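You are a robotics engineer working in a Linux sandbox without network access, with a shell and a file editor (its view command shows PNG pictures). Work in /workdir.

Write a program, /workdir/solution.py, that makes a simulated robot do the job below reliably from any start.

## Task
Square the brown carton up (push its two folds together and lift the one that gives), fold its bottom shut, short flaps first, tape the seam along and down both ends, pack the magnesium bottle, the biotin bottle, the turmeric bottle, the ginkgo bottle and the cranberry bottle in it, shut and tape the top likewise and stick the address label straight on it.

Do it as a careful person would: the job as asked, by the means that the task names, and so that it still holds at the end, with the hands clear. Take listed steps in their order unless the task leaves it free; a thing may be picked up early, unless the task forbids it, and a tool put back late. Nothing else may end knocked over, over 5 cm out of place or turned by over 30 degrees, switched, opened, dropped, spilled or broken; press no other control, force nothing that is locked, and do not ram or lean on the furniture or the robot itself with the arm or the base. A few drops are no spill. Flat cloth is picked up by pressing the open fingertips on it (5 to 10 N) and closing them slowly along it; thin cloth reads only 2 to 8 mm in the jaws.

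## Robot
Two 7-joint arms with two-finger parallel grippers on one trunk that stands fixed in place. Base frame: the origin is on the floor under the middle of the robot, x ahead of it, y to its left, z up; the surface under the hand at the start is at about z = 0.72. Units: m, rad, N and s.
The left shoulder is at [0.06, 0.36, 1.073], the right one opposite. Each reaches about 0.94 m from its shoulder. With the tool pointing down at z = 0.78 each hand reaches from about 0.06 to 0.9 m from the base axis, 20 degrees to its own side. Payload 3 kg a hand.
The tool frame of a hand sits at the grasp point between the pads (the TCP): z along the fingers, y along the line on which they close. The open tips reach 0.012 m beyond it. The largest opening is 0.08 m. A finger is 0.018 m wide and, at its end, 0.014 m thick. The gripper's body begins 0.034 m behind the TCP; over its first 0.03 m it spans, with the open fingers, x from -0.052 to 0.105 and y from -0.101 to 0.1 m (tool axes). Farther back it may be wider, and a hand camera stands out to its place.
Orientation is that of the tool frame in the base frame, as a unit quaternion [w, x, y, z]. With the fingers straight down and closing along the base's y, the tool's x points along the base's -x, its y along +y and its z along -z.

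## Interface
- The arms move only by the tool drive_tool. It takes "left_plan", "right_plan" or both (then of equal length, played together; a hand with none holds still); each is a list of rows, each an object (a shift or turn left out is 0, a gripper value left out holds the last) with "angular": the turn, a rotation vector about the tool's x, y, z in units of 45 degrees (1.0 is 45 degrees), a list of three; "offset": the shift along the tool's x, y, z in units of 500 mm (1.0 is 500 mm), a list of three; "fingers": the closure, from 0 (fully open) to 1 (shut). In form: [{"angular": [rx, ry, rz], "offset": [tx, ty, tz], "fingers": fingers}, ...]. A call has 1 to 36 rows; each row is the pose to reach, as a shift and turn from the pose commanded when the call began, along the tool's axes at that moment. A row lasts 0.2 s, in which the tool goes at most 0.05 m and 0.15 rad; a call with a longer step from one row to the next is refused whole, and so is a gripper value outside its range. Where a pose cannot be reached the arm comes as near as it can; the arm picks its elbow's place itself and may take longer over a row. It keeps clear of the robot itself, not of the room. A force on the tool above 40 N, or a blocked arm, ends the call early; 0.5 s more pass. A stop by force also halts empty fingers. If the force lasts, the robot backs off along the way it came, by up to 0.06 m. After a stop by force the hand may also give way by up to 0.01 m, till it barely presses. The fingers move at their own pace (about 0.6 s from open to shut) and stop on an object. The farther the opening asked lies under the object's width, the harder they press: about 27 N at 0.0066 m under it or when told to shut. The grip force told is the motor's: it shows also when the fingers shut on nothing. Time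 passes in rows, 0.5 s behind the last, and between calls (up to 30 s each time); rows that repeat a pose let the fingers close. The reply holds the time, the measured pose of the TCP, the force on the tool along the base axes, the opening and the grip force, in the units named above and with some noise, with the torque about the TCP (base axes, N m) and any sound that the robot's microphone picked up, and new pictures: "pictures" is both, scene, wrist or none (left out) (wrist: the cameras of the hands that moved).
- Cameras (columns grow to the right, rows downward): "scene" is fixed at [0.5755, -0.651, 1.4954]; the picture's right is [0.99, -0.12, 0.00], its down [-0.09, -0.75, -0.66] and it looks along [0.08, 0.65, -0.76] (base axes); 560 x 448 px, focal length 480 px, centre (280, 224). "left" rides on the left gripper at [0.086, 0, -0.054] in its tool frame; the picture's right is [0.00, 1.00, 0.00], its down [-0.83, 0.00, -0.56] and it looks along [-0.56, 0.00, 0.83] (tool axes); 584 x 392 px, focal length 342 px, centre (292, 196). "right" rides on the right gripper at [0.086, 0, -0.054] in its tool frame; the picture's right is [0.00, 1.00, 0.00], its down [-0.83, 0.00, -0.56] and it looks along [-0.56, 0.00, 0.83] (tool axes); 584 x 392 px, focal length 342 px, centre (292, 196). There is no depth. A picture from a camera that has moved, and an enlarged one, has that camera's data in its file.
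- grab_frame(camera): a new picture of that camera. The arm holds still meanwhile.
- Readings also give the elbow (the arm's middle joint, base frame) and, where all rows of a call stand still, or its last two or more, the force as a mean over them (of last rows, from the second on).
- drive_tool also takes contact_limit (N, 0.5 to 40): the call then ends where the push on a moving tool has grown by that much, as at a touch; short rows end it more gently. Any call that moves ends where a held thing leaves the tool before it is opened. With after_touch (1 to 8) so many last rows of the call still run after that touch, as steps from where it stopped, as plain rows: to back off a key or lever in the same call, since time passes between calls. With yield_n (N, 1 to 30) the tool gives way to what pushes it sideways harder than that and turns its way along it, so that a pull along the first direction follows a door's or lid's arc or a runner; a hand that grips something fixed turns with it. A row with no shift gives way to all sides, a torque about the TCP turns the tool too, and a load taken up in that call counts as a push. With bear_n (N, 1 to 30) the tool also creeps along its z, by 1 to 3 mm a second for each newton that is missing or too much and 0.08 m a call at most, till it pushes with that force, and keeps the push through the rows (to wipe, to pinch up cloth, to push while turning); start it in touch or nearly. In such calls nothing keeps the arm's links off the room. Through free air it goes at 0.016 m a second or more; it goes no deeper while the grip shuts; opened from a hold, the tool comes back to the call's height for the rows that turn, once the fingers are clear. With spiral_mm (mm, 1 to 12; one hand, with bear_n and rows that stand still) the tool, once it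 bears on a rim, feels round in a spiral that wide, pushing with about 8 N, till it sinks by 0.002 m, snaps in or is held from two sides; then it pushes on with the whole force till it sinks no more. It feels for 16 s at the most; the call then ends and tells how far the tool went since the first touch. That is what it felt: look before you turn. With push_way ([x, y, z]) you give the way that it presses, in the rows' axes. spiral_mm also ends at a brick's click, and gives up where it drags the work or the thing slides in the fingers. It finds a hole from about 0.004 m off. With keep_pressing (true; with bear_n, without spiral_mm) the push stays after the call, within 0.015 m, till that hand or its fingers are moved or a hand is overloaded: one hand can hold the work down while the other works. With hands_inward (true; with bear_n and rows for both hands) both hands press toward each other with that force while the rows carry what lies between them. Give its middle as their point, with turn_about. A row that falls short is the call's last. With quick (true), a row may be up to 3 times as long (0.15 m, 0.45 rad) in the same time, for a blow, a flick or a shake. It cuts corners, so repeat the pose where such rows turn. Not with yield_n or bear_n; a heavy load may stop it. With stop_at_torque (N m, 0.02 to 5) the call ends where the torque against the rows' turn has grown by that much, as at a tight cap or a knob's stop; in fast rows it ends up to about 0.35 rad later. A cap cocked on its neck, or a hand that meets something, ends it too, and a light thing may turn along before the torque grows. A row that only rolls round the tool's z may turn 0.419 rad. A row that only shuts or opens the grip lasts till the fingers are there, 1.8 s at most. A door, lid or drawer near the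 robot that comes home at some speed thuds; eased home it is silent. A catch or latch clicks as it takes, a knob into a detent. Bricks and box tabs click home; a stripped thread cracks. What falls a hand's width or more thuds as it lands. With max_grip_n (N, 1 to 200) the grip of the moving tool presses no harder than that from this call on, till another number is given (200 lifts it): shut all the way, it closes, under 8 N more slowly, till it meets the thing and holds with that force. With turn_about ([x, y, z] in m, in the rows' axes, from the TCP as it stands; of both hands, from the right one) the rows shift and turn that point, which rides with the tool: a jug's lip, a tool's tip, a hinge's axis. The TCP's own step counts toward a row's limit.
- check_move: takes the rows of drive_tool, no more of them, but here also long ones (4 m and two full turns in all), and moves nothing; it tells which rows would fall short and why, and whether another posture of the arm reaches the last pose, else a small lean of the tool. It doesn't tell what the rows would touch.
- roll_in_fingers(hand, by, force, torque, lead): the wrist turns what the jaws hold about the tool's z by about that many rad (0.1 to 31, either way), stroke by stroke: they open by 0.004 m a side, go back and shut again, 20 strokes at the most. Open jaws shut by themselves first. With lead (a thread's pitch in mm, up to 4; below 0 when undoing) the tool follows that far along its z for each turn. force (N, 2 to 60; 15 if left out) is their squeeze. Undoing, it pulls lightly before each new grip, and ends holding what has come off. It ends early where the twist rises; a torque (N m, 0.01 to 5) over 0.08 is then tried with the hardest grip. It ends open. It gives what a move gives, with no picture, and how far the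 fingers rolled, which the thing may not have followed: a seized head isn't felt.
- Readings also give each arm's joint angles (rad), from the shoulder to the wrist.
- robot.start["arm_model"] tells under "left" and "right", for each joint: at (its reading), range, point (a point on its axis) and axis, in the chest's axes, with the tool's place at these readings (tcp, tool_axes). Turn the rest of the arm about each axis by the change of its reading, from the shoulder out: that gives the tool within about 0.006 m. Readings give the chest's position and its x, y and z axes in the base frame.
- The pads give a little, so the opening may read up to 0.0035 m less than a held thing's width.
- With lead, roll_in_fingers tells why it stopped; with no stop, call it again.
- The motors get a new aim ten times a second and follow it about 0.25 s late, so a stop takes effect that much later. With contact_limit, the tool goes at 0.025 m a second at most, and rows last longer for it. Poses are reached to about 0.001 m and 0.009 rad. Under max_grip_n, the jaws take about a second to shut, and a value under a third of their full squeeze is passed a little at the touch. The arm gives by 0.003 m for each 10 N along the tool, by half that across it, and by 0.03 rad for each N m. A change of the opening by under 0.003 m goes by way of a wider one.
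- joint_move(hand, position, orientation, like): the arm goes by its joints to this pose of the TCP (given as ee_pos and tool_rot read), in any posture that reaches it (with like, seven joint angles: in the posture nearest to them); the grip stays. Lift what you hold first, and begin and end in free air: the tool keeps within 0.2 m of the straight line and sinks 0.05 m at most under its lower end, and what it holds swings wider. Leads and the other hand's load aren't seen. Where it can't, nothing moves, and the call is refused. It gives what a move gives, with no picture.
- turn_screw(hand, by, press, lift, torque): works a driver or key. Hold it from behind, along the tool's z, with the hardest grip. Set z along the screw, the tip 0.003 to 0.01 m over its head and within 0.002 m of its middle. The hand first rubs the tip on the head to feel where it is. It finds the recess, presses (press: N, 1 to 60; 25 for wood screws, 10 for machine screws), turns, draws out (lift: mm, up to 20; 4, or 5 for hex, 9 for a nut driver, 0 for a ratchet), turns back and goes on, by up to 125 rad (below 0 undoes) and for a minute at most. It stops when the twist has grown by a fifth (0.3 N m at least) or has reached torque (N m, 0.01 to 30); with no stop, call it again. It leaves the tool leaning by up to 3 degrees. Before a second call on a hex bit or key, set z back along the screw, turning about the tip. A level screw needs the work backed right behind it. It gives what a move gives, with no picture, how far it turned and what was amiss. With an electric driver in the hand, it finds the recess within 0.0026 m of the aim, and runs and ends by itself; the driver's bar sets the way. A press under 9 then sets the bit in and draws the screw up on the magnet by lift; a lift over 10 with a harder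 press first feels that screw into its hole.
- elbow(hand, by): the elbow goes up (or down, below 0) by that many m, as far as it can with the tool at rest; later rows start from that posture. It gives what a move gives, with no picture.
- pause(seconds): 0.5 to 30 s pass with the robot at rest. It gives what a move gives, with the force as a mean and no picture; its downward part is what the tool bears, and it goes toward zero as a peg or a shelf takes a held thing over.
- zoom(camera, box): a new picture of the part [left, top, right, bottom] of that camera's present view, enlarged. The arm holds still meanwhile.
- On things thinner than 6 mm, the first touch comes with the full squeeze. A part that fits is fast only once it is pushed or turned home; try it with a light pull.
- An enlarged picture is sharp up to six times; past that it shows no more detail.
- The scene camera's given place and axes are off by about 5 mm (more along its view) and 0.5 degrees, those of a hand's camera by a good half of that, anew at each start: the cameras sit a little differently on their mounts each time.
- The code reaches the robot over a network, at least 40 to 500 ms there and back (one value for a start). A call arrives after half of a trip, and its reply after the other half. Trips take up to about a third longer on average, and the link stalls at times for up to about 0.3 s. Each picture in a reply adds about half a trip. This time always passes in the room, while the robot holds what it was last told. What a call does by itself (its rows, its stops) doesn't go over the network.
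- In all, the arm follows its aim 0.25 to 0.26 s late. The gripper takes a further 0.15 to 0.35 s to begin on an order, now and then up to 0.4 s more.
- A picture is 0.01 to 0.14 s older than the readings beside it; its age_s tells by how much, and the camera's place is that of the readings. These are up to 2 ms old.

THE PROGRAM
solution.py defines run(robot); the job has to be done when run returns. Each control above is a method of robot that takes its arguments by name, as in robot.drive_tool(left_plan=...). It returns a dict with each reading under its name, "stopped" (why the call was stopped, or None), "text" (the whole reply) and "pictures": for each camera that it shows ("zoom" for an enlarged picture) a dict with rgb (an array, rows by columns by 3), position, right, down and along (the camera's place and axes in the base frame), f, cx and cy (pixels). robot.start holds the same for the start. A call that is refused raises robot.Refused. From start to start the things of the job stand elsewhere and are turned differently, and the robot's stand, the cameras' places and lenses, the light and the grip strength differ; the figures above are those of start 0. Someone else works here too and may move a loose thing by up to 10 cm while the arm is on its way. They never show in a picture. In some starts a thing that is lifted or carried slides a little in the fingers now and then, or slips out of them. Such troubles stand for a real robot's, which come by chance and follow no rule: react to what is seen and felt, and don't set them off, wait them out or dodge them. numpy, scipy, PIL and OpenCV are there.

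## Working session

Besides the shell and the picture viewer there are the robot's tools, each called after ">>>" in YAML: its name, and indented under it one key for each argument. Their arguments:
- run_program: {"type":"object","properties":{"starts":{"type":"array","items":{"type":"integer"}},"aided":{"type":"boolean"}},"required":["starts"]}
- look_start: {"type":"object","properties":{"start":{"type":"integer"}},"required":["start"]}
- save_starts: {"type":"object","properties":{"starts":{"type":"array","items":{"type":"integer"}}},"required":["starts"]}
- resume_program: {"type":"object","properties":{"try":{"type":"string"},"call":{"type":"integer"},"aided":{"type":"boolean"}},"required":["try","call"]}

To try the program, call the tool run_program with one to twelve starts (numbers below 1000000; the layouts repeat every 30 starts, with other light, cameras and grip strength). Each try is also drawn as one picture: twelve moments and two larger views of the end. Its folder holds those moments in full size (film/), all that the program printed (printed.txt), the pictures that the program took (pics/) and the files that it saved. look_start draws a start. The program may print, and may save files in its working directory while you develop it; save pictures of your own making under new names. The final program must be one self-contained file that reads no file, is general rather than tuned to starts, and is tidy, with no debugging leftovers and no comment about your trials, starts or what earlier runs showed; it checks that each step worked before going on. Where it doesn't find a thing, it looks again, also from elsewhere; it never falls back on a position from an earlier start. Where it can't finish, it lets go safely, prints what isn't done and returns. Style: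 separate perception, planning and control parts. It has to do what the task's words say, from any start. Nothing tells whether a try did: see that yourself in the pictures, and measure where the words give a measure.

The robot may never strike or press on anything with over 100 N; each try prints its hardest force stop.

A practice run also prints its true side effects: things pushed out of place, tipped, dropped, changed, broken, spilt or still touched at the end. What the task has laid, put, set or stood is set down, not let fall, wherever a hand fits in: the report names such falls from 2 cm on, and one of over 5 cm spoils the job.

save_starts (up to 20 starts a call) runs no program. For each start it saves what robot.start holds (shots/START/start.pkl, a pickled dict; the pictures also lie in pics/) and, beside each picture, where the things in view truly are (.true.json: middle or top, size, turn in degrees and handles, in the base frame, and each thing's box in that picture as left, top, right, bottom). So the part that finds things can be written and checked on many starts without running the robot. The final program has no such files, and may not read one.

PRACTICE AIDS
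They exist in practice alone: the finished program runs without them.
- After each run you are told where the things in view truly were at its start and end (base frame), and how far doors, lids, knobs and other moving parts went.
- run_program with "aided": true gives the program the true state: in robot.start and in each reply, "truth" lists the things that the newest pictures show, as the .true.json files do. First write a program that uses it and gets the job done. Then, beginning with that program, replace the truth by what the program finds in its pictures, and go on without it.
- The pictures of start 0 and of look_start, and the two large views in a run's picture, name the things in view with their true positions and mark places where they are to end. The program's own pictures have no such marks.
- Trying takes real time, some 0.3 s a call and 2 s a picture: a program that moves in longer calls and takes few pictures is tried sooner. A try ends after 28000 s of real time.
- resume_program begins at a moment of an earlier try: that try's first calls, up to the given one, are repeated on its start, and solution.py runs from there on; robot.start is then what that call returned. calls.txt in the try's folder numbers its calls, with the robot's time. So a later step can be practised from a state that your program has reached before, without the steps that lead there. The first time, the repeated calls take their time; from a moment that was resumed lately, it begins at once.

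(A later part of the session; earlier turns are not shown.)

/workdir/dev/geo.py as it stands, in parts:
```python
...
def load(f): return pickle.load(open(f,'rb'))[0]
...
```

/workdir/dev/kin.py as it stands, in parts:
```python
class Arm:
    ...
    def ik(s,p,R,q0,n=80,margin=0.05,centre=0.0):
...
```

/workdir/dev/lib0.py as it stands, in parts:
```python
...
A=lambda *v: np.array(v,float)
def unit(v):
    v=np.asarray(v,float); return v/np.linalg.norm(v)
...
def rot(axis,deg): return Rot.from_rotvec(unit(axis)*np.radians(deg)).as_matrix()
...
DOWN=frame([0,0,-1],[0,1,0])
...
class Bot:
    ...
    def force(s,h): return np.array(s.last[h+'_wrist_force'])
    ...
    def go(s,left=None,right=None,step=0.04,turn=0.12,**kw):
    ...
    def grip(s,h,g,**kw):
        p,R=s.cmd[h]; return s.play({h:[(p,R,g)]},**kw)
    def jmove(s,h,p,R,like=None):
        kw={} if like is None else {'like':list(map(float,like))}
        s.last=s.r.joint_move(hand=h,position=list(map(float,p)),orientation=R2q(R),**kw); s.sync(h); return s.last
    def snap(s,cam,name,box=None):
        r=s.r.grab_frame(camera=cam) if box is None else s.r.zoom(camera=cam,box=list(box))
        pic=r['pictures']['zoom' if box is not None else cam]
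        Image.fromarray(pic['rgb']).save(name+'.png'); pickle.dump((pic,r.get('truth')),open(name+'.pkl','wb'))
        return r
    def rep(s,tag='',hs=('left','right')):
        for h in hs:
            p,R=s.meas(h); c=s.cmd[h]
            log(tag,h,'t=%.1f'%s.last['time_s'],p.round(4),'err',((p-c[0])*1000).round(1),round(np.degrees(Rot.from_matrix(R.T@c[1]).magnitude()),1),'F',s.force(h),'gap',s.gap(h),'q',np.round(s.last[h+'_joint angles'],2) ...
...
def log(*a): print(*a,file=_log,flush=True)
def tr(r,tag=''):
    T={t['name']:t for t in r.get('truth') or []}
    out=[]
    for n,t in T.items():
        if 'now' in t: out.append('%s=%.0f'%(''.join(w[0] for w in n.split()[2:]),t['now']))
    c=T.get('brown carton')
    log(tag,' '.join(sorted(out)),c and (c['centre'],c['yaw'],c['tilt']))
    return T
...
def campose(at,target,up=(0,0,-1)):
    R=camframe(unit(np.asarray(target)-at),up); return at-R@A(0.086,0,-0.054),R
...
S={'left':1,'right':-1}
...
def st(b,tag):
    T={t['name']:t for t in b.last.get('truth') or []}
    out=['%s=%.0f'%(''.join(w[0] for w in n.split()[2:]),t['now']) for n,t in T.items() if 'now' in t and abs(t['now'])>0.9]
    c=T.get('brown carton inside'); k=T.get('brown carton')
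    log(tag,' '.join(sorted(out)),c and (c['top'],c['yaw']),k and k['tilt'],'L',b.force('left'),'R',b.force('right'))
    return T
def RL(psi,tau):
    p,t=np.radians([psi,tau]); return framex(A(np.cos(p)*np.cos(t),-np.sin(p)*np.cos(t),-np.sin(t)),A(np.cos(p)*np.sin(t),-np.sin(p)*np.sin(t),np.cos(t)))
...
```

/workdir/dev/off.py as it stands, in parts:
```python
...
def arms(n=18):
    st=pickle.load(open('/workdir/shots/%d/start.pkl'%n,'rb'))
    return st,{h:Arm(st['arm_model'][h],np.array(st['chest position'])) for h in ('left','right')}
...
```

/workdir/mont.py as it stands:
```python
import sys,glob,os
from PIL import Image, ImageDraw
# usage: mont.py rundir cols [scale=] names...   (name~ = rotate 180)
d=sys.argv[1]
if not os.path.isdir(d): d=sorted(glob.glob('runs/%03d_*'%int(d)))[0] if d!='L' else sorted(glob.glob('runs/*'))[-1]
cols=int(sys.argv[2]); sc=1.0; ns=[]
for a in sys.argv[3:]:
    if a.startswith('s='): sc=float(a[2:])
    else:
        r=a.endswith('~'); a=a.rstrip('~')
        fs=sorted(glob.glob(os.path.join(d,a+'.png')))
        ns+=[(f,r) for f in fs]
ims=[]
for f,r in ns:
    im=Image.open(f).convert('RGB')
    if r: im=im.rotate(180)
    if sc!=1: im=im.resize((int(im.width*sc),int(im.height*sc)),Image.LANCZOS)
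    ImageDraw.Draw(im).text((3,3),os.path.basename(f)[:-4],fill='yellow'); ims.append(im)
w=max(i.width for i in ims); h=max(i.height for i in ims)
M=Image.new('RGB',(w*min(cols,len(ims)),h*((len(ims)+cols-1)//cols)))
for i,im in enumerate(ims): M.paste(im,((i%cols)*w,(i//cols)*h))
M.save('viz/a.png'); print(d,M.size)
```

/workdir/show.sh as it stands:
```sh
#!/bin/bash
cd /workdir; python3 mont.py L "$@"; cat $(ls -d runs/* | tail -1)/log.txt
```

>>> resume_program:
  try: "runs/041_start18"
  call: 179
  aided: true

```text
start 18: the program ran to its end; ended at 386 s after 17 calls; force stops 0; side effects: none; picture: runs/042_start18/film.png
truly, at the start (base frame, m): brown carton middle [0.735, -0.06, 0.722], turned -90.0 degrees; magnesium bottle middle [0.625, 0.125, 0.764], turned -80.0 degrees; brown carton inside top [0.685, -0.06, 0.798], turned -90.0 degrees; biotin bottle middle [0.655, 0.21, 0.758], turned -105.0 degrees; turmeric bottle middle [0.715, 0.125, 0.763], turned -65.0 degrees; ginkgo bottle middle [0.755, 0.21, 0.761], turned -90.0 degrees; cranberry bottle middle [0.805, 0.125, 0.762], turned -98.0 degrees; address label middle [0.93, 0.165, 0.795], turned -90.0 degrees; brown carton back bottom flap middle [0.641, -0.21, 0.731], turned to 0.0 degrees (shut 90.0, open 0.0); brown carton front bottom flap middle [0.641, -0.06, 0.722], turned to 0.0 degrees (shut 90.0, open 0.0); brown carton left bottom flap middle [0.645, -0.03, 0.728], turned to 0.0 degrees (shut 90.0, open 0.0); brown carton back wall middle [0.735, -0.21, 0.731], turned to 178.0 degrees (shut 90.0, open 0.0); brown carton right wall middle [0.735, -0.24, 0.724], turned to 2.0 degrees (shut 90.0, open 0.0); brown carton left wall middle [0.735, -0.03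, 0.728], turned to 2.0 degrees (shut 90.0, open 0.0); display hook middle [0.721, 0.363, 0.755], turned -90.0 degrees; stand post middle [0.815, 0.375, 0.809], turned -90.0 degrees
truly, at the end (base frame, m): brown carton middle [0.632, -0.121, 0.777], turned 91.0 degrees; magnesium bottle middle [0.625, 0.125, 0.764], turned -80.0 degrees; brown carton inside top [0.709, -0.12, 0.728], turned 91.0 degrees; biotin bottle middle [0.655, 0.21, 0.758], turned -105.0 degrees; turmeric bottle middle [0.715, 0.125, 0.763], turned -65.0 degrees; ginkgo bottle middle [0.755, 0.21, 0.761], turned -90.0 degrees; cranberry bottle middle [0.805, 0.125, 0.762], turned -98.0 degrees; address label middle [0.93, 0.165, 0.795], turned -90.0 degrees; brown carton front top flap middle [0.631, -0.121, 0.871], turned to -1.3 degrees (shut 90.0, open 0.0); brown carton front bottom flap middle [0.67, -0.12, 0.722], turned to 90.0 degrees (shut 90.0, open 0.0); brown carton left top flap middle [0.71, -0.224, 0.868], turned to 0.0 degrees (shut 90.0, open 0.0); brown carton right top flap middle [0.707, -0.01, 0.868], turned to -0.0 degrees (shut 90.0, open 0.0); brown carton left wall middle [0.71, -0.224, 0.778], turned to 87.7 degrees (shut 90.0, open 0.0); brown carton right wall middle [0.707, -0.01, 0.778], turned to 87.7 degrees (shut 90.0, open 0.0); brown carton left bottom flap middle [0.708, -0.186, 0.726], turned to 89.7 degrees (shut 90.0, open 0.0); brown carton right bottom flap middle [0.709, -0.048, 0.726], turned to 89.7 degrees (shut 90.0, open 0.0)
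truly, parts that move: brown carton back bottom flap turns from 90 (shut) to 0 (open) degrees: 0 at the start, 0 to 90.1 on the way, 90 at the end; brown carton front bottom flap turns from 90 (shut) to 0 (open) degrees: 0 at the start, 0 to 90.3 on the way, 90 at the end; brown carton left bottom flap turns from 90 (shut) to 0 (open) degrees: 0 at the start, 0 to 89.9 on the way, 89.7 at the end; brown carton back wall turns from 90 (shut) to 0 (open) degrees: 178 at the start, 92.3 to 178 on the way, 92.3 at the end; brown carton right wall turns from 90 (shut) to 0 (open) degrees: 2 at the start, 2 to 87.7 on the way, 87.7 at the end; brown carton left wall turns from 90 (shut) to 0 (open) degrees: 2 at the start, 2 to 87.7 on the way, 87.7 at the end; brown carton right bottom flap turns from 90 (shut) to 0 (open) degrees: 90 at the start, 89.7 to 90 on the way, 89.7 at the end; brown carton right top flap turns from 90 (shut) to 0 (open) degrees: -0 at the start, -0 to -0 on the way, -0 at the end
```

```bash
cd /workdir; ./show.sh 3 s0 s1 s2; tail -14 $(ls -d runs/* | tail -1)/calls.txt
```

```text
runs/042_start18 (1680, 448)
pinch left F [ 0.2  1.  -0.7] T [0.15, 0.0, 0.05] gap 0.0031 45.0
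up bw=92 fbf=90 ftf=-1 lbf=90 lw=88 rw=88 None 90 L [-0.4  0.  -1.8] R [ 0.3 -0.1  0.8]
{'name': 'brown carton', 'centre': [0.711, -0.089, 0.838], 'size': [0.21, 0.111, 0.004], 'yaw': 1.0, 'tilt': 90, 'foot_top_z': [0.724, 0.951]}
up bw=92 fbf=90 lw=88 rw=88 ([0.68, -0.146, 0.728], 0.0) 90 L [-0.4 -0.8 -0.1] R [-0.5  0.9  0.4]
{'name': 'brown carton', 'centre': [0.68, -0.07, 0.778], 'size': [0.21, 0.111, 0.004], 'yaw': 0.0, 'tilt': 90, 'foot_top_z': [0.722, 0.834]}
turned bw=92 fbf=90 lw=88 rw=88 ([0.65, -0.122, 0.728], 90.0) 90 L [-0.7  0.4  1.8] R [-0.4  0.7 -0.1]
 left t=373.5 [ 0.5732 -0.1214  0.8962] err [ 0.  -1.4  0.2] 0.5 F [-0.7  0.4  1.8] gap 0.0033 q [ 0.31  0.75  0.56  1.54 -0.45  0.98 -0.58]
out10 bw=92 fbf=90 ftf=-4 lw=88 rw=88 ([0.66, -0.121, 0.736], 90.0) 84 L [-0.6  0.4  0. ] R [-0.3  0.4 -0.8]
[-0.04, 0.1, 0.0]
out20 bw=92 fbf=90 ftf=-4 lw=88 rw=88 ([0.676, -0.121, 0.753], 90.0) 74 L [-0.2  0.7  0.5] R [0.  0.4 0.1]
[0.01, 0.12, 0.01]
out30 bw=92 fbf=90 ftf=-4 lw=88 rw=88 ([0.689, -0.121, 0.773], 90.0) 64 L [ 0.1  0.1 -0.5] R [0.1 1.  1.4]
[-0.03, 0.13, -0.04]
out45 bw=92 fbf=90 ftf=-4 lw=88 rw=88 ([0.7, -0.12, 0.803], 90.0) 50 L [-0.4  0.4  0.4] R [-0.5 -0.1  0.6]
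[0.0, 0.15, 0.01]
out60 bw=92 fbf=90 ftf=-4 lw=88 rw=88 ([0.704, -0.12, 0.836], 90.0) 35 L [-0.1 -0.5 -0.6] R [-1.   0.3  0.4]
[0.04, 0.12, -0.02]
out75 bw=92 fbf=90 ftf=-4 lw=88 rw=88 ([0.699, -0.12, 0.872], 90.0) 19 L [-0.2 -0.2  0.1] R [ 0.3 -1.2 -0.3]
[-0.02, 0.16, 0.0]
rel fbf=90 ftf=-1 lbf=90 lw=88 rbf=90 rw=88 ([0.713, -0.121, 0.732], 90.0) 87 L [0.3 0.4 0.4] R [ 0.2  0.9 -1.1]
183 365.9 s drive_tool
184 369.1 s drive_tool
185 369.4 s grab_frame
186 373.5 s drive_tool
187 373.8 s grab_frame
188 375.4 s drive_tool
189 376.6 s drive_tool
190 378.1 s drive_tool
191 379.3 s drive_tool
192 380.8 s drive_tool
193 382.1 s drive_tool
194 383.5 s drive_tool
195 385.2 s drive_tool
196 385.5 s grab_frame
```

View /workdir/viz/a.png

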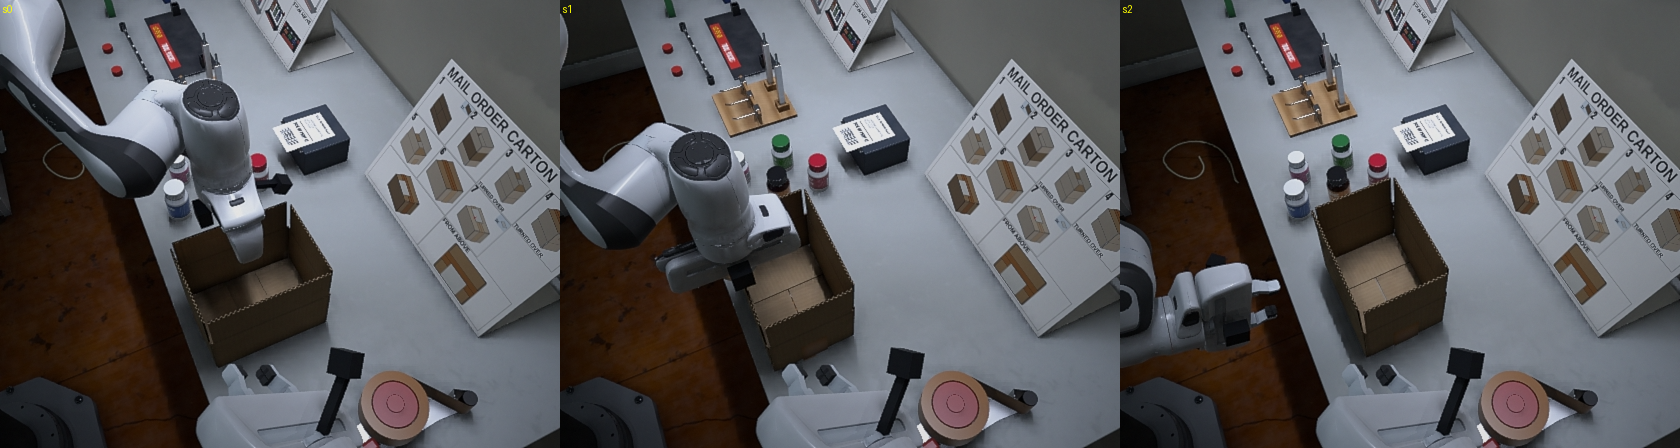

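```bash
cd /workdir; cat > dev/e1.py <<'E'
def main(b):
    b.jmove('right',A(0.6,-0.34,1.05),DOWN,like=[0,0.6,0,1.6,0,1.0,0])
    P=A(0.61,-0.2235,0.896)
    b.go(right=[(P+0.06*Z,DOWN,0.04),(P,)],step=0.02); b.grip('right',0.0); st(b,'pinch')
    P0={h:b.cmd[h] for h in S}
    def pose(h,a):
        p,R=P0[h]; H=A(p[0],p[1]-S[h]*0.0017,0.8345); Q=rot(X,-S[h]*a); return H+Q@(p-H),Q@R
    for a in (10,20,30,45,60,75,90):
        b.go(**{h:pose(h,a) for h in S},step=0.01); T=st(b,'out%d'%a); log(b.last['left_ft_torque'],b.last['right_ft_torque'])
        if b.last['stopped'] or abs(b.last['left_ft_torque'][0])>1.2: break
    b.snap('scene','s0')
    b.go(**{h:pose(h,a*0.6) for h in S},step=0.01); st(b,'back')
    b.go(**{h:(None,None,0.06) for h in S}); st(b,'rel'); b.snap('scene','s1')
E
cat dev/lib0.py dev/e1.py > solution.py
```

```text
(no output)
```

>>> resume_program:
  try: "runs/042_start18"
  call: 185
  aided: true

```text
start 18: the program ran to its end; ended at 392 s after 14 calls; force stops 1, the hardest at 40 N; side effects: none; picture: runs/043_start18/film.png
truly, at the start (base frame, m): brown carton middle [0.735, -0.06, 0.722], turned -90.0 degrees; magnesium bottle middle [0.625, 0.125, 0.764], turned -80.0 degrees; brown carton inside top [0.685, -0.06, 0.798], turned -90.0 degrees; biotin bottle middle [0.655, 0.21, 0.758], turned -105.0 degrees; turmeric bottle middle [0.715, 0.125, 0.763], turned -65.0 degrees; ginkgo bottle middle [0.755, 0.21, 0.761], turned -90.0 degrees; cranberry bottle middle [0.805, 0.125, 0.762], turned -98.0 degrees; address label middle [0.93, 0.165, 0.795], turned -90.0 degrees; brown carton back bottom flap middle [0.641, -0.21, 0.731], turned to 0.0 degrees (shut 90.0, open 0.0); brown carton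 front bottom flap middle [0.641, -0.06, 0.722], turned to 0.0 degrees (shut 90.0, open 0.0); brown carton left bottom flap middle [0.645, -0.03, 0.728], turned to 0.0 degrees (shut 90.0, open 0.0); brown carton back wall middle [0.735, -0.21, 0.731], turned to 178.0 degrees (shut 90.0, open 0.0); brown carton right wall middle [0.735, -0.24, 0.724], turned to 2.0 degrees (shut 90.0, open 0.0); brown carton left wall middle [0.735, -0.03, 0.728], turned to 2.0 degrees (shut 90.0, open 0.0); display hook middle [0.721, 0.363, 0.755], turned -90.0 degrees; stand post middle [0.815, 0.375, 0.809], turned -90.0 degrees
truly, at the end (base frame, m): brown carton middle [0.681, -0.069, 0.777], turned 0.0 degrees; magnesium bottle middle [0.625, 0.125, 0.764], turned -80.0 degrees; brown carton inside top [0.681, -0.146, 0.728], turned 0.0 degrees; biotin bottle middle [0.655, 0.21, 0.758], turned -105.0 degrees; turmeric bottle middle [0.713, 0.13, 0.763], turned -68.0 degrees; ginkgo bottle middle [0.755, 0.21, 0.761], turned -90.0 degrees; cranberry bottle middle [0.805, 0.125, 0.762], turned -98.0 degrees; address label middle [0.93, 0.165, 0.795], turned -90.0 degrees; brown carton front top flap middle [0.682, -0.043, 0.861], turned to -43.9 degrees (shut 90.0, open 0.0); brown carton back top flap middle [0.686, -0.25, 0.86], turned to -46.2 degrees (shut 90.0, open 0.0); brown carton back wall middle [0.686, -0.223, 0.778], turned to 92.3 degrees (shut 90.0, open 0.0); brown carton left top flap middle [0.577, -0.145, 0.867], turned to 0.0 degrees (shut 90.0, open 0.0); brown carton left wall middle [0.577, -0.146, 0.778], turned to 87.7 degrees (shut 90.0, open 0.0); brown carton right top flap middle [0.79, -0.147, 0.867], turned to -0.0 degrees (shut 90.0, open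 0.0); brown carton front bottom flap middle [0.681, -0.108, 0.722], turned to 90.0 degrees (shut 90.0, open 0.0); brown carton back bottom flap middle [0.686, -0.185, 0.722], turned to 89.9 degrees (shut 90.0, open 0.0)
truly, parts that move: brown carton back bottom flap turns from 90 (shut) to 0 (open) degrees: 0 at the start, 0 to 90 on the way, 89.9 at the end; brown carton front bottom flap turns from 90 (shut) to 0 (open) degrees: 0 at the start, 0 to 90.2 on the way, 90 at the end; brown carton left bottom flap turns from 90 (shut) to 0 (open) degrees: 0 at the start, 0 to 89.9 on the way, 89.7 at the end; brown carton back wall turns from 90 (shut) to 0 (open) degrees: 178 at the start, 92.3 to 178 on the way, 92.3 at the end; brown carton right wall turns from 90 (shut) to 0 (open) degrees: 2 at the start, 2 to 87.7 on the way, 87.7 at the end; brown carton left wall turns from 90 (shut) to 0 (open) degrees: 2 at the start, 2 to 87.7 on the way, 87.7 at the end; brown carton right top flap turns from 90 (shut) to 0 (open) degrees: -0 at the start, -0 to -0 on the way, -0 at the end; brown carton front top flap turns from 90 (shut) to 0 (open) degrees: 0.5 at the start, -84.3 to 0.5 on the way, -43.9 at the end
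```

```bash
cd /workdir; ./show.sh 2 s0 s1; tail -3 $(ls -d runs/* | tail -1)/calls.txt
```

```text
runs/043_start18 (1120, 448)
pinch bw=92 fbf=90 lw=88 rw=88 ([0.681, -0.147, 0.728], 0.0) 90 L [ 0.9 -0.3 -0.6] R [0.3 1.5 0.3]
out10 btf=-10 bw=92 fbf=90 ftf=-10 lw=88 rw=88 ([0.68, -0.147, 0.728], 0.0) 90 L [-0.9 -2.9 -0.8] R [ 1.4  2.8 -0.5]
[0.02, -0.19, -0.05] [-0.04, 0.19, 0.09]
out20 btf=-19 bw=92 fbf=90 ftf=-19 lw=88 rw=88 ([0.68, -0.147, 0.728], 0.0) 90 L [-1.8 -3.4  0.6] R [ 1.5  3.2 -0.1]
[0.09, -0.02, -0.11] [-0.14, 0.08, 0.02]
out30 btf=-29 bw=92 fbf=90 ftf=-29 lw=88 rw=88 ([0.68, -0.146, 0.728], 0.0) 90 L [-1.1 -2.7  2.1] R [2.  3.4 2.2]
[0.19, 0.05, -0.06] [-0.11, 0.13, 0.02]
out45 bbf=90 btf=-45 bw=92 fbf=90 ftf=-45 lw=88 ([0.68, -0.146, 0.728], 0.0) 90 L [-0.9 -2.3  2. ] R [0.4 1.1 3.7]
[0.06, -0.14, 0.06] [-0.16, 0.14, -0.02]
out60 bbf=90 btf=-60 bw=92 fbf=90 ftf=-60 lw=88 ([0.68, -0.147, 0.728], -1.0) 90 L [-2.1  0.6  3.3] R [0.1 1.  3.4]
[0.13, 0.04, -0.1] [-0.05, 0.05, -0.14]
out75 bbf=90 btf=-75 bw=92 fbf=90 ftf=-74 lw=88 ([0.68, -0.147, 0.728], 0.0) 90 L [-0.3  1.2  1.6] R [-0.1 -1.4  3.5]
[0.18, 0.11, -0.08] [-0.05, 0.08, 0.05]
TEXT ['stopped in row 3 (left hand): the force on the tool passed its limit at 40 N (the readings are from after the stop); the commanded']
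out90 bbf=90 btf=-88 bw=92 fbf=90 ftf=-84 lbf=90 lw=88 ([0.681, -0.145, 0.73], -1.0) 91 L [ 1.2 -1.8  5.3] R [0.4 2.2 1.7]
[0.69, -0.09, 0.16] [-0.16, 0.1, -0.12]
back bbf=90 btf=-54 bw=92 fbf=90 ftf=-56 lw=88 ([0.68, -0.147, 0.728], -1.0) 90 L [0.8 1.9 2.8] R [-1.4 -1.2  2.3]
rel bbf=90 btf=-46 bw=92 fbf=90 ftf=-44 lw=88 ([0.681, -0.146, 0.728], 0.0) 90 L [ 0.1 -1.  -0.1] R [-0.8  0.2  0.9]
197 389.3 s drive_tool
198 391.5 s drive_tool
199 391.8 s grab_frame
```

View /workdir/viz/a.png

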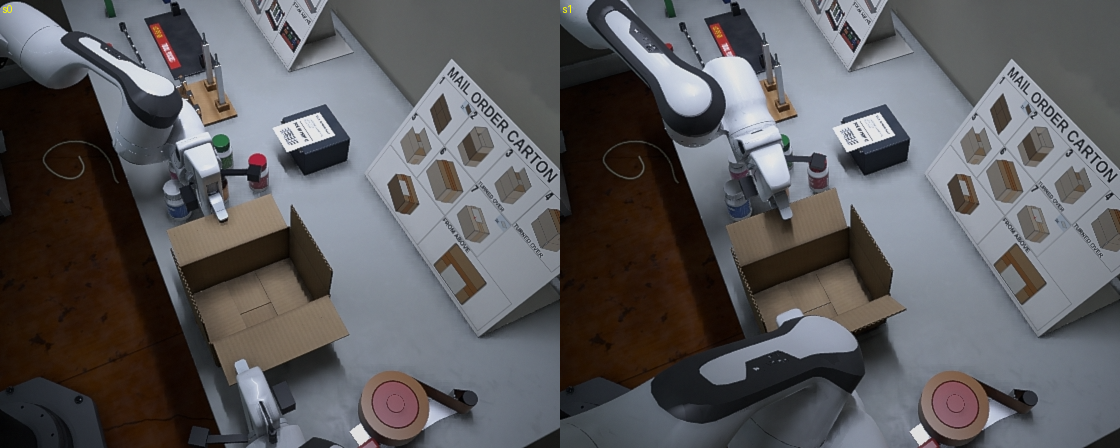

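```bash
cd /workdir; cat > /tmp/t.py <<'E'
exec(open('/workdir/dev/off.py').read())
import json,glob
st_,ar=arms(18); a=ar['left']
sh=A(0.06,0.36,0)
for z in (0.79,0.81,0.9,0.96,1.0):
  out=[]
  for tilt in (0,5,10,20,30):
    d=unit(A(0.6,-0.5,0)); R=rot(np.cross(d,Z),tilt)@DOWN
    q=np.array([0.5,0.9,0.2,1.3,-0.2,1,0.9]); r=0.7
    while True:
        q,e=a.ik(sh+d*r+z*Z,R,q,n=60,margin=0.03)
        if e>1e-3: break
        r+=0.005
    out.append(round(r-0.005,3))
  print(z,out)
for n in list(range(14)):
    T={}
    for f in glob.glob('shots/%d/pics/*true.json'%n):
        for t in json.load(open(f))['things']: T[t['name']]=t
    c=T['brown carton']
    print(n,'carton',c['centre'][:2],c['yaw'],[(k[:3],*T[k]['centre'][:2]) for k in T if 'bottle' in k and k.split()[0] in ('magnesium','biotin','turmeric','ginkgo','cranberry')],'lab',T.get('address label',{}).get('centre'),T.get('address label',{}).get('yaw'),'gun',T.get('red tape gun',{}).get('centre'),T.get('red tape gun',{}).get('yaw'))
E
python3 /tmp/t.py
```

```text
0.79 [0.8, 0.82, 0.835, 0.86, 0.88]
0.81 [0.805, 0.82, 0.835, 0.865, 0.885]
0.9 [0.805, 0.825, 0.84, 0.87, 0.895]
0.96 [0.8, 0.82, 0.835, 0.87, 0.895]
1.0 [0.795, 0.815, 0.83, 0.865, 0.895]
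0 carton [0.662, -0.082] -72.0 [('mag', 0.618, 0.085), ('bio', 0.648, 0.242), ('tur', 0.72, 0.125), ('gin', 0.73, 0.2), ('cra', 0.831, 0.089)] lab [0.89, 0.228, 0.795] -87.0 gun None None
1 carton [0.7, -0.036] -96.0 [('mag', 0.602, 0.129), ('bio', 0.653, 0.239), ('tur', 0.703, 0.132), ('gin', 0.759, 0.24), ('cra', 0.821, 0.166)] lab [0.936, 0.211, 0.795] -115.0 gun [0.726, -0.408, 0.749] 11.0
2 carton [0.678, -0.104] -78.0 [('mag', 0.615, 0.063), ('bio', 0.603, 0.211), ('tur', 0.709, 0.122), ('gin', 0.621, 0.134), ('cra', 0.788, 0.145)] lab [0.926, 0.218, 0.795] -77.0 gun None None
3 carton [0.701, -0.097] -100.0 [('mag', 0.617, 0.143), ('bio', 0.625, 0.22), ('tur', 0.733, 0.113), ('gin', 0.73, 0.216), ('cra', 0.838, 0.04)] lab [0.936, 0.243, 0.795] -58.0 gun None None
4 carton [0.692, -0.09] -70.0 [('mag', 0.6, 0.132), ('bio', 0.628, 0.218), ('tur', 0.716, 0.114), ('gin', 0.747, 0.254), ('cra', 0.834, 0.028)] lab [0.929, 0.211, 0.795] -79.0 gun None None
5 carton [0.708, -0.083] -91.0 [('mag', 0.616, 0.142), ('bio', 0.671, 0.218), ('tur', 0.696, 0.104), ('gin', 0.756, 0.234), ('cra', 0.793, 0.077)] lab [0.912, 0.233, 0.795] -97.0 gun None None
6 carton [0.685, -0.04] -89.0 [('mag', 0.606, 0.142), ('bio', 0.669, 0.266), ('tur', 0.723, 0.12), ('gin', 0.744, 0.243), ('cra', 0.825, 0.176)] lab [0.941, 0.172, 0.795] -98.0 gun None None
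7 carton [0.744, -0.03] -93.0 [('mag', 0.607, 0.13), ('bio', 0.685, 0.232), ('tur', 0.7, 0.128), ('gin', 0.766, 0.242), ('cra', 0.824, 0.147)] lab [0.935, 0.201, 0.795] -80.0 gun None None
8 carton [0.704, -0.089] -96.0 [('mag', 0.6, 0.138), ('bio', 0.618, 0.222), ('tur', 0.677, 0.09), ('gin', 0.736, 0.253), ('cra', 0.768, 0.13)] lab [0.925, 0.161, 0.795] -115.0 gun None None
9 carton [0.684, -0.042] -71.0 [('mag', 0.606, 0.123), ('bio', 0.704, 0.239), ('tur', 0.715, 0.125), ('gin', 0.79, 0.197), ('cra', 0.866, 0.064)] lab [0.913, 0.213, 0.795] -111.0 gun None None
10 carton [0.687, -0.041] -99.0 [('mag', 0.629, 0.133), ('bio', 0.627, 0.226), ('tur', 0.719, 0.121), ('gin', 0.74, 0.246), ('cra', 0.824, 0.101)] lab [0.926, 0.249, 0.795] -65.0 gun [0.785, -0.417, 0.749] 2.0
11 carton [0.677, -0.1] -81.0 [('mag', 0.615, 0.064), ('bio', 0.646, 0.216), ('tur', 0.698, 0.089), ('gin', 0.733, 0.191), ('cra', 0.857, 0.082)] lab [0.923, 0.215, 0.795] -97.0 gun None None
12 carton [0.698, -0.077] -80.0 [('mag', 0.602, 0.113), ('bio', 0.634, 0.194), ('tur', 0.697, 0.091), ('gin', 0.734, 0.205), ('cra', 0.856, 0.098)] lab [0.932, 0.233, 0.795] -90.0 gun None None
13 carton [0.735, -0.06] -90.0 [('mag', 0.625, 0.125), ('bio', 0.655, 0.21), ('tur', 0.715, 0.125), ('gin', 0.755, 0.21), ('cra', 0.805, 0.125)] lab [0.93, 0.165, 0.795] -90.0 gun None None
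```

```bash
cd /workdir; cat > dev/e1.py <<'E'
def main(b):
    c=A(0.683,-0.146,0.833)
    b.go(**{h:[(b.cmd[h][0]+A(0,S[h]*0.04,0.05),),(b.cmd[h][0]+A(0,S[h]*0.06,0.15),)] for h in S})
    RV={'left':RL(-90,90),'right':RL(90,90)}
    b.jmove('left',A(0.66,0.03,1.02),RV['left'],like=[0.46,0.77,0.43,1.27,-0.32,1.17,-0.66])
    b.go(right=(A(0.66,-0.32,1.02),RV['right']))
    def pose(h,a,r=0.058):
        s=S[h]; a=np.radians(a)
        e=c+s*Y*(0.075+r*np.sin(a))+Z*r*np.cos(a)
        side=1 if a<np.pi/2 else -1
        w=np.clip((np.pi/2-a)/0.3,-1,1)
        return (e-s*Y*0.009*w+0.012*Z,RV[h],0.0)
    b.go(**{h:[(pose(h,40)[0]+0.05*Z,None,0.0),pose(h,40)] for h in S})
    for a in (60,80,100,115,130,140,150,160,168):
        b.go(**{h:pose(h,a) for h in S},step=0.006); T=st(b,'out%d'%a)
        if b.last['stopped'] or np.linalg.norm(b.force('left'))>15: break
    b.snap('scene','s0')
    b.go(**{h:[pose(h,k) for k in (a-20,a-40,a-60,a-80,50)] for h in S},step=0.01); st(b,'back')
    b.go(**{h:(b.cmd[h][0]+0.1*Z,) for h in S}); st(b,'free'); b.snap('scene','s1')
E
cat dev/lib0.py dev/e1.py > solution.py
```

```text
(no output)
```

>>> resume_program:
  try: "runs/043_start18"
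  call: 199
  aided: true

```text
start 18: the program ran to its end; ended at 422 s after 17 calls; force stops 1, the hardest at 40 N; side effects: none; picture: runs/044_start18/film.png
truly, at the start (base frame, m): brown carton middle [0.735, -0.06, 0.722], turned -90.0 degrees; magnesium bottle middle [0.625, 0.125, 0.764], turned -80.0 degrees; brown carton inside top [0.685, -0.06, 0.798], turned -90.0 degrees; biotin bottle middle [0.655, 0.21, 0.758], turned -105.0 degrees; turmeric bottle middle [0.715, 0.125, 0.763], turned -65.0 degrees; ginkgo bottle middle [0.755, 0.21, 0.761], turned -90.0 degrees; cranberry bottle middle [0.805, 0.125, 0.762], turned -98.0 degrees; address label middle [0.93, 0.165, 0.795], turned -90.0 degrees; brown carton back bottom flap middle [0.641, -0.21, 0.731], turned to 0.0 degrees (shut 90.0, open 0.0); brown carton front bottom flap middle [0.641, -0.06, 0.722], turned to 0.0 degrees (shut 90.0, open 0.0); brown carton left bottom flap middle [0.645, -0.03, 0.728], turned to 0.0 degrees (shut 90.0, open 0.0); brown carton back wall middle [0.735, -0.21, 0.731], turned to 178.0 degrees (shut 90.0, open 0.0); brown carton right wall middle [0.735, -0.24, 0.724], turned to 2.0 degrees (shut 90.0, open 0.0); brown carton left wall middle [0.735, -0.03, 0.728], turned to 2.0 degrees (shut 90.0, open 0.0); display hook middle [0.721, 0.363, 0.755], turned -90.0 degrees; stand post middle [0.815, 0.375, 0.809], turned -90.0 degrees
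truly, at the end (base frame, m): brown carton middle [0.679, -0.068, 0.777], turned 0.0 degrees; magnesium bottle middle [0.625, 0.125, 0.764], turned -80.0 degrees; brown carton inside top [0.679, -0.144, 0.728], turned 0.0 degrees; turmeric bottle middle [0.713, 0.13, 0.763], turned -68.0 degrees; cranberry bottle middle [0.805, 0.125, 0.762], turned -98.0 degrees; address label middle [0.93, 0.165, 0.795], turned -90.0 degrees; brown carton back top flap middle [0.685, -0.259, 0.83], turned to -94.9 degrees (shut 90.0, open 0.0); brown carton front top flap middle [0.679, -0.03, 0.83], turned to -94.2 degrees (shut 90.0, open 0.0); brown carton left top flap middle [0.575, -0.144, 0.867], turned to 0.0 degrees (shut 90.0, open 0.0); brown carton right top flap middle [0.789, -0.144, 0.867], turned to -0.0 degrees (shut 90.0, open 0.0); brown carton back wall middle [0.685, -0.221, 0.777], turned to 92.3 degrees (shut 90.0, open 0.0); brown carton left wall middle [0.575, -0.144, 0.777], turned to 87.7 degrees (shut 90.0, open 0.0); brown carton right wall middle [0.789, -0.145, 0.777], turned to 87.7 degrees (shut 90.0, open 0.0); brown carton front bottom flap middle [0.679, -0.106, 0.722], turned to 90.0 degrees (shut 90.0, open 0.0); brown carton back bottom flap middle [0.685, -0.183, 0.722], turned to 90.0 degrees (shut 90.0, open 0.0); brown carton left bottom flap middle [0.613, -0.143, 0.725], turned to 89.7 degrees (shut 90.0, open 0.0)
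truly, parts that move: brown carton back bottom flap turns from 90 (shut) to 0 (open) degrees: 0 at the start, 0 to 90 on the way, 90 at the end; brown carton front bottom flap turns from 90 (shut) to 0 (open) degrees: 0 at the start, 0 to 90.1 on the way, 90 at the end; brown carton left bottom flap turns from 90 (shut) to 0 (open) degrees: 0 at the start, 0 to 89.7 on the way, 89.7 at the end; brown carton back wall turns from 90 (shut) to 0 (open) degrees: 178 at the start, 92.3 to 178 on the way, 92.3 at the end; brown carton right wall turns from 90 (shut) to 0 (open) degrees: 2 at the start, 2 to 87.7 on the way, 87.7 at the end; brown carton left wall turns from 90 (shut) to 0 (open) degrees: 2 at the start, 2 to 87.7 on the way, 87.7 at the end; brown carton front top flap turns from 90 (shut) to 0 (open) degrees: -0.5 at the start, -169.2 to -0.5 on the way, -94.2 at the end; brown carton left top flap turns from 90 (shut) to 0 (open) degrees: 0 at the start, 0 to 0 on the way, 0 at the end
```

```bash
cd /workdir; ./show.sh 2 s0 s1; tail -3 $(ls -d runs/* | tail -1)/calls.txt
```

```text
runs/044_start18 (1120, 448)
out60 bbf=90 btf=-60 bw=92 fbf=90 ftf=-59 rw=88 ([0.68, -0.146, 0.728], 0.0) 90 L [-0.9 -0.4  1.5] R [0.1 1.6 0.4]
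out80 bbf=90 btf=-81 bw=92 fbf=90 ftf=-80 rw=88 ([0.679, -0.146, 0.728], 0.0) 90 L [-2.3 -2.7  3.2] R [-0.6  2.5  3. ]
out100 bbf=90 btf=-102 bw=92 fbf=90 ftf=-100 rw=88 ([0.679, -0.146, 0.728], 0.0) 90 L [-1.5 -2.4  4.8] R [-0.2  2.2  4.6]
out115 bbf=90 btf=-117 bw=92 fbf=90 ftf=-115 rw=88 ([0.679, -0.146, 0.728], 0.0) 90 L [-0.2 -0.6  5.6] R [-0.5  1.5  5.8]
out130 bbf=90 btf=-132 bw=92 fbf=90 ftf=-130 lbf=90 rbf=90 rw=88 ([0.679, -0.146, 0.728], 0.0) 90 L [-0.9  1.4  3.3] R [ 1.4 -1.1  4.2]
out140 bbf=90 btf=-143 bw=92 fbf=90 ftf=-140 lbf=90 rbf=90 rw=88 ([0.679, -0.146, 0.728], 0.0) 90 L [0.3 2.6 3.4] R [-0.3 -2.1  3.1]
out150 bbf=90 btf=-152 bw=92 fbf=90 ftf=-151 lbf=90 rbf=90 rw=88 ([0.68, -0.146, 0.728], 0.0) 90 L [-0.9  4.   1.5] R [ 0.1 -2.3  3.1]
out160 bbf=90 btf=-163 bw=92 fbf=90 ftf=-161 lbf=90 rbf=90 rw=88 ([0.68, -0.146, 0.728], -1.0) 90 L [-0.4  3.3  1.2] R [-0.1 -4.   1.7]
out168 bbf=90 btf=-169 bw=92 fbf=90 ftf=-169 lbf=90 rbf=90 rw=88 ([0.68, -0.146, 0.728], 0.0) 90 L [-0.4  4.5 -0.3] R [ 1.2 -4.5  2.2]
back bbf=90 btf=-95 bw=92 fbf=90 ftf=-94 lw=88 rw=88 ([0.679, -0.144, 0.728], 0.0) 90 L [-0.7  0.7  0. ] R [-0.5  0.1 -0.6]
free bbf=90 btf=-95 bw=92 fbf=90 ftf=-94 lw=88 rw=88 ([0.679, -0.144, 0.728], 0.0) 90 L [0.  0.7 0.7] R [-0.3  0.  -0.6]
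214 420.4 s drive_tool
215 421.8 s drive_tool
216 422.1 s grab_frame
```

View /workdir/viz/a.png

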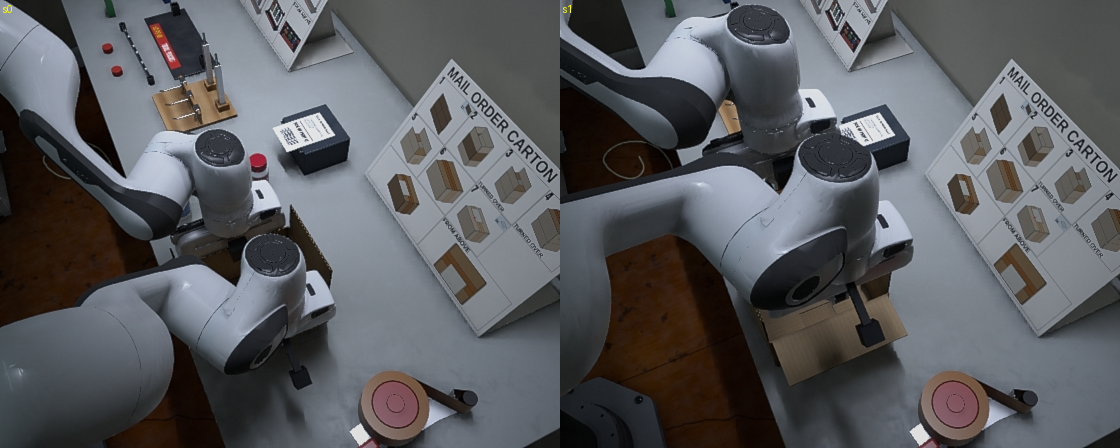

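```bash
cd /workdir; cat > dev/e1.py <<'E'
def main(b):
    L=A(0.91,0.165,0.795)
    def cp(at,tg=L):
        return campose(at,tg,up=(0,0,-1))
    def cu(at,tg=L):
        return campose(at,tg,up=(0,0,1))
    b.go(right=(A(0.5,-0.4,1.06),))
    b.go(left=(A(0.6,0.165,1.0),rot(Y,-30)@DOWN))
    b.go(left=cp(A(0.70,0.165,0.88))); b.rep('',['left'])
    T=tr(b.snap('left','a0')); b.snap('left','a1',[192,130,392,264])
    for k in ('address label','label feeder'): log(T.get(k))
    b.go(left=cp(A(0.78,0.165,1.0))); b.snap('left','a2',[192,130,392,264])
    b.go(left=(A(0.6,0.165,1.05),DOWN))
    b.jmove('right',*cp(A(0.80,-0.1,0.86))); b.snap('right','a3',[172,116,412,277]); b.rep('',['right'])
E
cat dev/lib0.py dev/e1.py > solution.py
```

```text
(no output)
```

>>> run_program:
  starts: [18]
  aided: true

```text
start 18: the program ran to its end; ended at 17 s after 10 calls; force stops 0; side effects: none; picture: runs/045_start18/film.png
truly, at the start (base frame, m): brown carton middle [0.735, -0.06, 0.722], turned -90.0 degrees; magnesium bottle middle [0.625, 0.125, 0.764], turned -80.0 degrees; brown carton inside top [0.685, -0.06, 0.798], turned -90.0 degrees; biotin bottle middle [0.655, 0.21, 0.758], turned -105.0 degrees; turmeric bottle middle [0.715, 0.125, 0.763], turned -65.0 degrees; ginkgo bottle middle [0.755, 0.21, 0.761], turned -90.0 degrees; cranberry bottle middle [0.805, 0.125, 0.762], turned -98.0 degrees; address label middle [0.93, 0.165, 0.795], turned -90.0 degrees; brown carton back bottom flap middle [0.641, -0.21, 0.731], turned to 0.0 degrees (shut 90.0, open 0.0); brown carton front bottom flap middle [0.641, -0.06, 0.722], turned to 0.0 degrees (shut 90.0, open 0.0); brown carton left bottom flap middle [0.645, -0.03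, 0.728], turned to 0.0 degrees (shut 90.0, open 0.0); brown carton back wall middle [0.735, -0.21, 0.731], turned to 178.0 degrees (shut 90.0, open 0.0); brown carton right wall middle [0.735, -0.24, 0.724], turned to 2.0 degrees (shut 90.0, open 0.0); brown carton left wall middle [0.735, -0.03, 0.728], turned to 2.0 degrees (shut 90.0, open 0.0); display hook middle [0.721, 0.363, 0.755], turned -90.0 degrees; stand post middle [0.815, 0.375, 0.809], turned -90.0 degrees
truly, at the end (base frame, m): magnesium bottle middle [0.625, 0.125, 0.764], turned -80.0 degrees; brown carton inside top [0.685, -0.06, 0.798], turned -90.0 degrees; biotin bottle middle [0.655, 0.21, 0.758], turned -105.0 degrees; turmeric bottle middle [0.715, 0.125, 0.763], turned -65.0 degrees; ginkgo bottle middle [0.755, 0.21, 0.761], turned -90.0 degrees; cranberry bottle middle [0.805, 0.125, 0.762], turned -98.0 degrees; address label middle [0.93, 0.165, 0.795], turned -90.0 degrees; brown carton left top flap middle [0.825, -0.03, 0.728], turned to 0.0 degrees (shut 90.0, open 0.0); brown carton front top flap middle [0.829, -0.06, 0.722], turned to 0.0 degrees (shut 90.0, open 0.0); brown carton left wall middle [0.735, -0.03, 0.728], turned to 2.0 degrees (shut 90.0, open 0.0); label feeder middle [0.956, 0.165, 0.757], turned -90.0 degrees; brown carton left bottom flap middle [0.645, -0.03, 0.728], turned to 0.0 degrees (shut 90.0, open 0.0); brown carton back top flap middle [0.829, -0.21, 0.731], turned to 0.0 degrees (shut 90.0, open 0.0); brown carton front bottom flap middle [0.641, -0.06, 0.722], turned to 0.0 degrees (shut 90.0, open 0.0); brown carton back wall middle [0.735, -0.21, 0.731], turned to 178.0 degrees (shut 90.0, open 0.0); brown carton right wall middle [0.735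, -0.24, 0.724], turned to 2.0 degrees (shut 90.0, open 0.0)
truly, parts that move: brown carton back bottom flap turns from 90 (shut) to 0 (open) degrees: 0 at the start, 0 to 0 on the way, 0 at the end; brown carton front bottom flap turns from 90 (shut) to 0 (open) degrees: 0 at the start, 0 to 0 on the way, 0 at the end; brown carton left bottom flap turns from 90 (shut) to 0 (open) degrees: 0 at the start, 0 to 0 on the way, 0 at the end; brown carton back wall turns from 90 (shut) to 0 (open) degrees: 178 at the start, 178 to 178 on the way, 178 at the end; brown carton right wall turns from 90 (shut) to 0 (open) degrees: 2 at the start, 2 to 2 on the way, 2 at the end; brown carton left wall turns from 90 (shut) to 0 (open) degrees: 2 at the start, 2 to 2 on the way, 2 at the end; brown carton left top flap turns from 90 (shut) to 0 (open) degrees: 0 at the start, 0 to 0 on the way, 0 at the end; brown carton front top flap turns from 90 (shut) to 0 (open) degrees: 0 at the start, 0 to 0 on the way, 0 at the end
```

```bash
cd /workdir; ./show.sh 2 a0~ a1~ a2~ a3~
```

```text
runs/045_start18 (1168, 784)
 left t=6.0 [0.8025 0.1646 0.8852] err [ 1.  -0.4  2.4] 0.2 F [-0.5 -1.3  1. ] gap 0.0798 q [ 0.12  0.74  0.11  1.65 -0.8   0.25  0.92]
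 ftf=0 lbf=0 ltf=0 lw=2 None
{'name': 'address label', 'centre': [0.93, 0.165, 0.795], 'size': [0.076, 0.114, 0.0], 'yaw': -90.0, 'tilt': 0, 'foot_top_z': [0.794, 0.796]}
{'name': 'label feeder', 'centre': [0.956, 0.165, 0.757], 'size': [0.12, 0.118, 0.075], 'yaw': -90.0, 'tilt': 0, 'foot_top_z': [0.72, 0.795]}
SHORT left [ -9.5  -0.5 -10.5]
TEXT ['left hand out of reach, approached as far as the arm can: row 6 (row 6: the arm is stretched; short by 0.015 m and 0.105 rad)']
 right t=16.4 [ 0.8384 -0.0081  0.8794] err [0. 0. 0.] 0.0 F [ 0.5 -0.1  0. ] gap 0.0799 q [ 0.24  1.07  0.22  1.08  0.67  0.6  -1.36]
```

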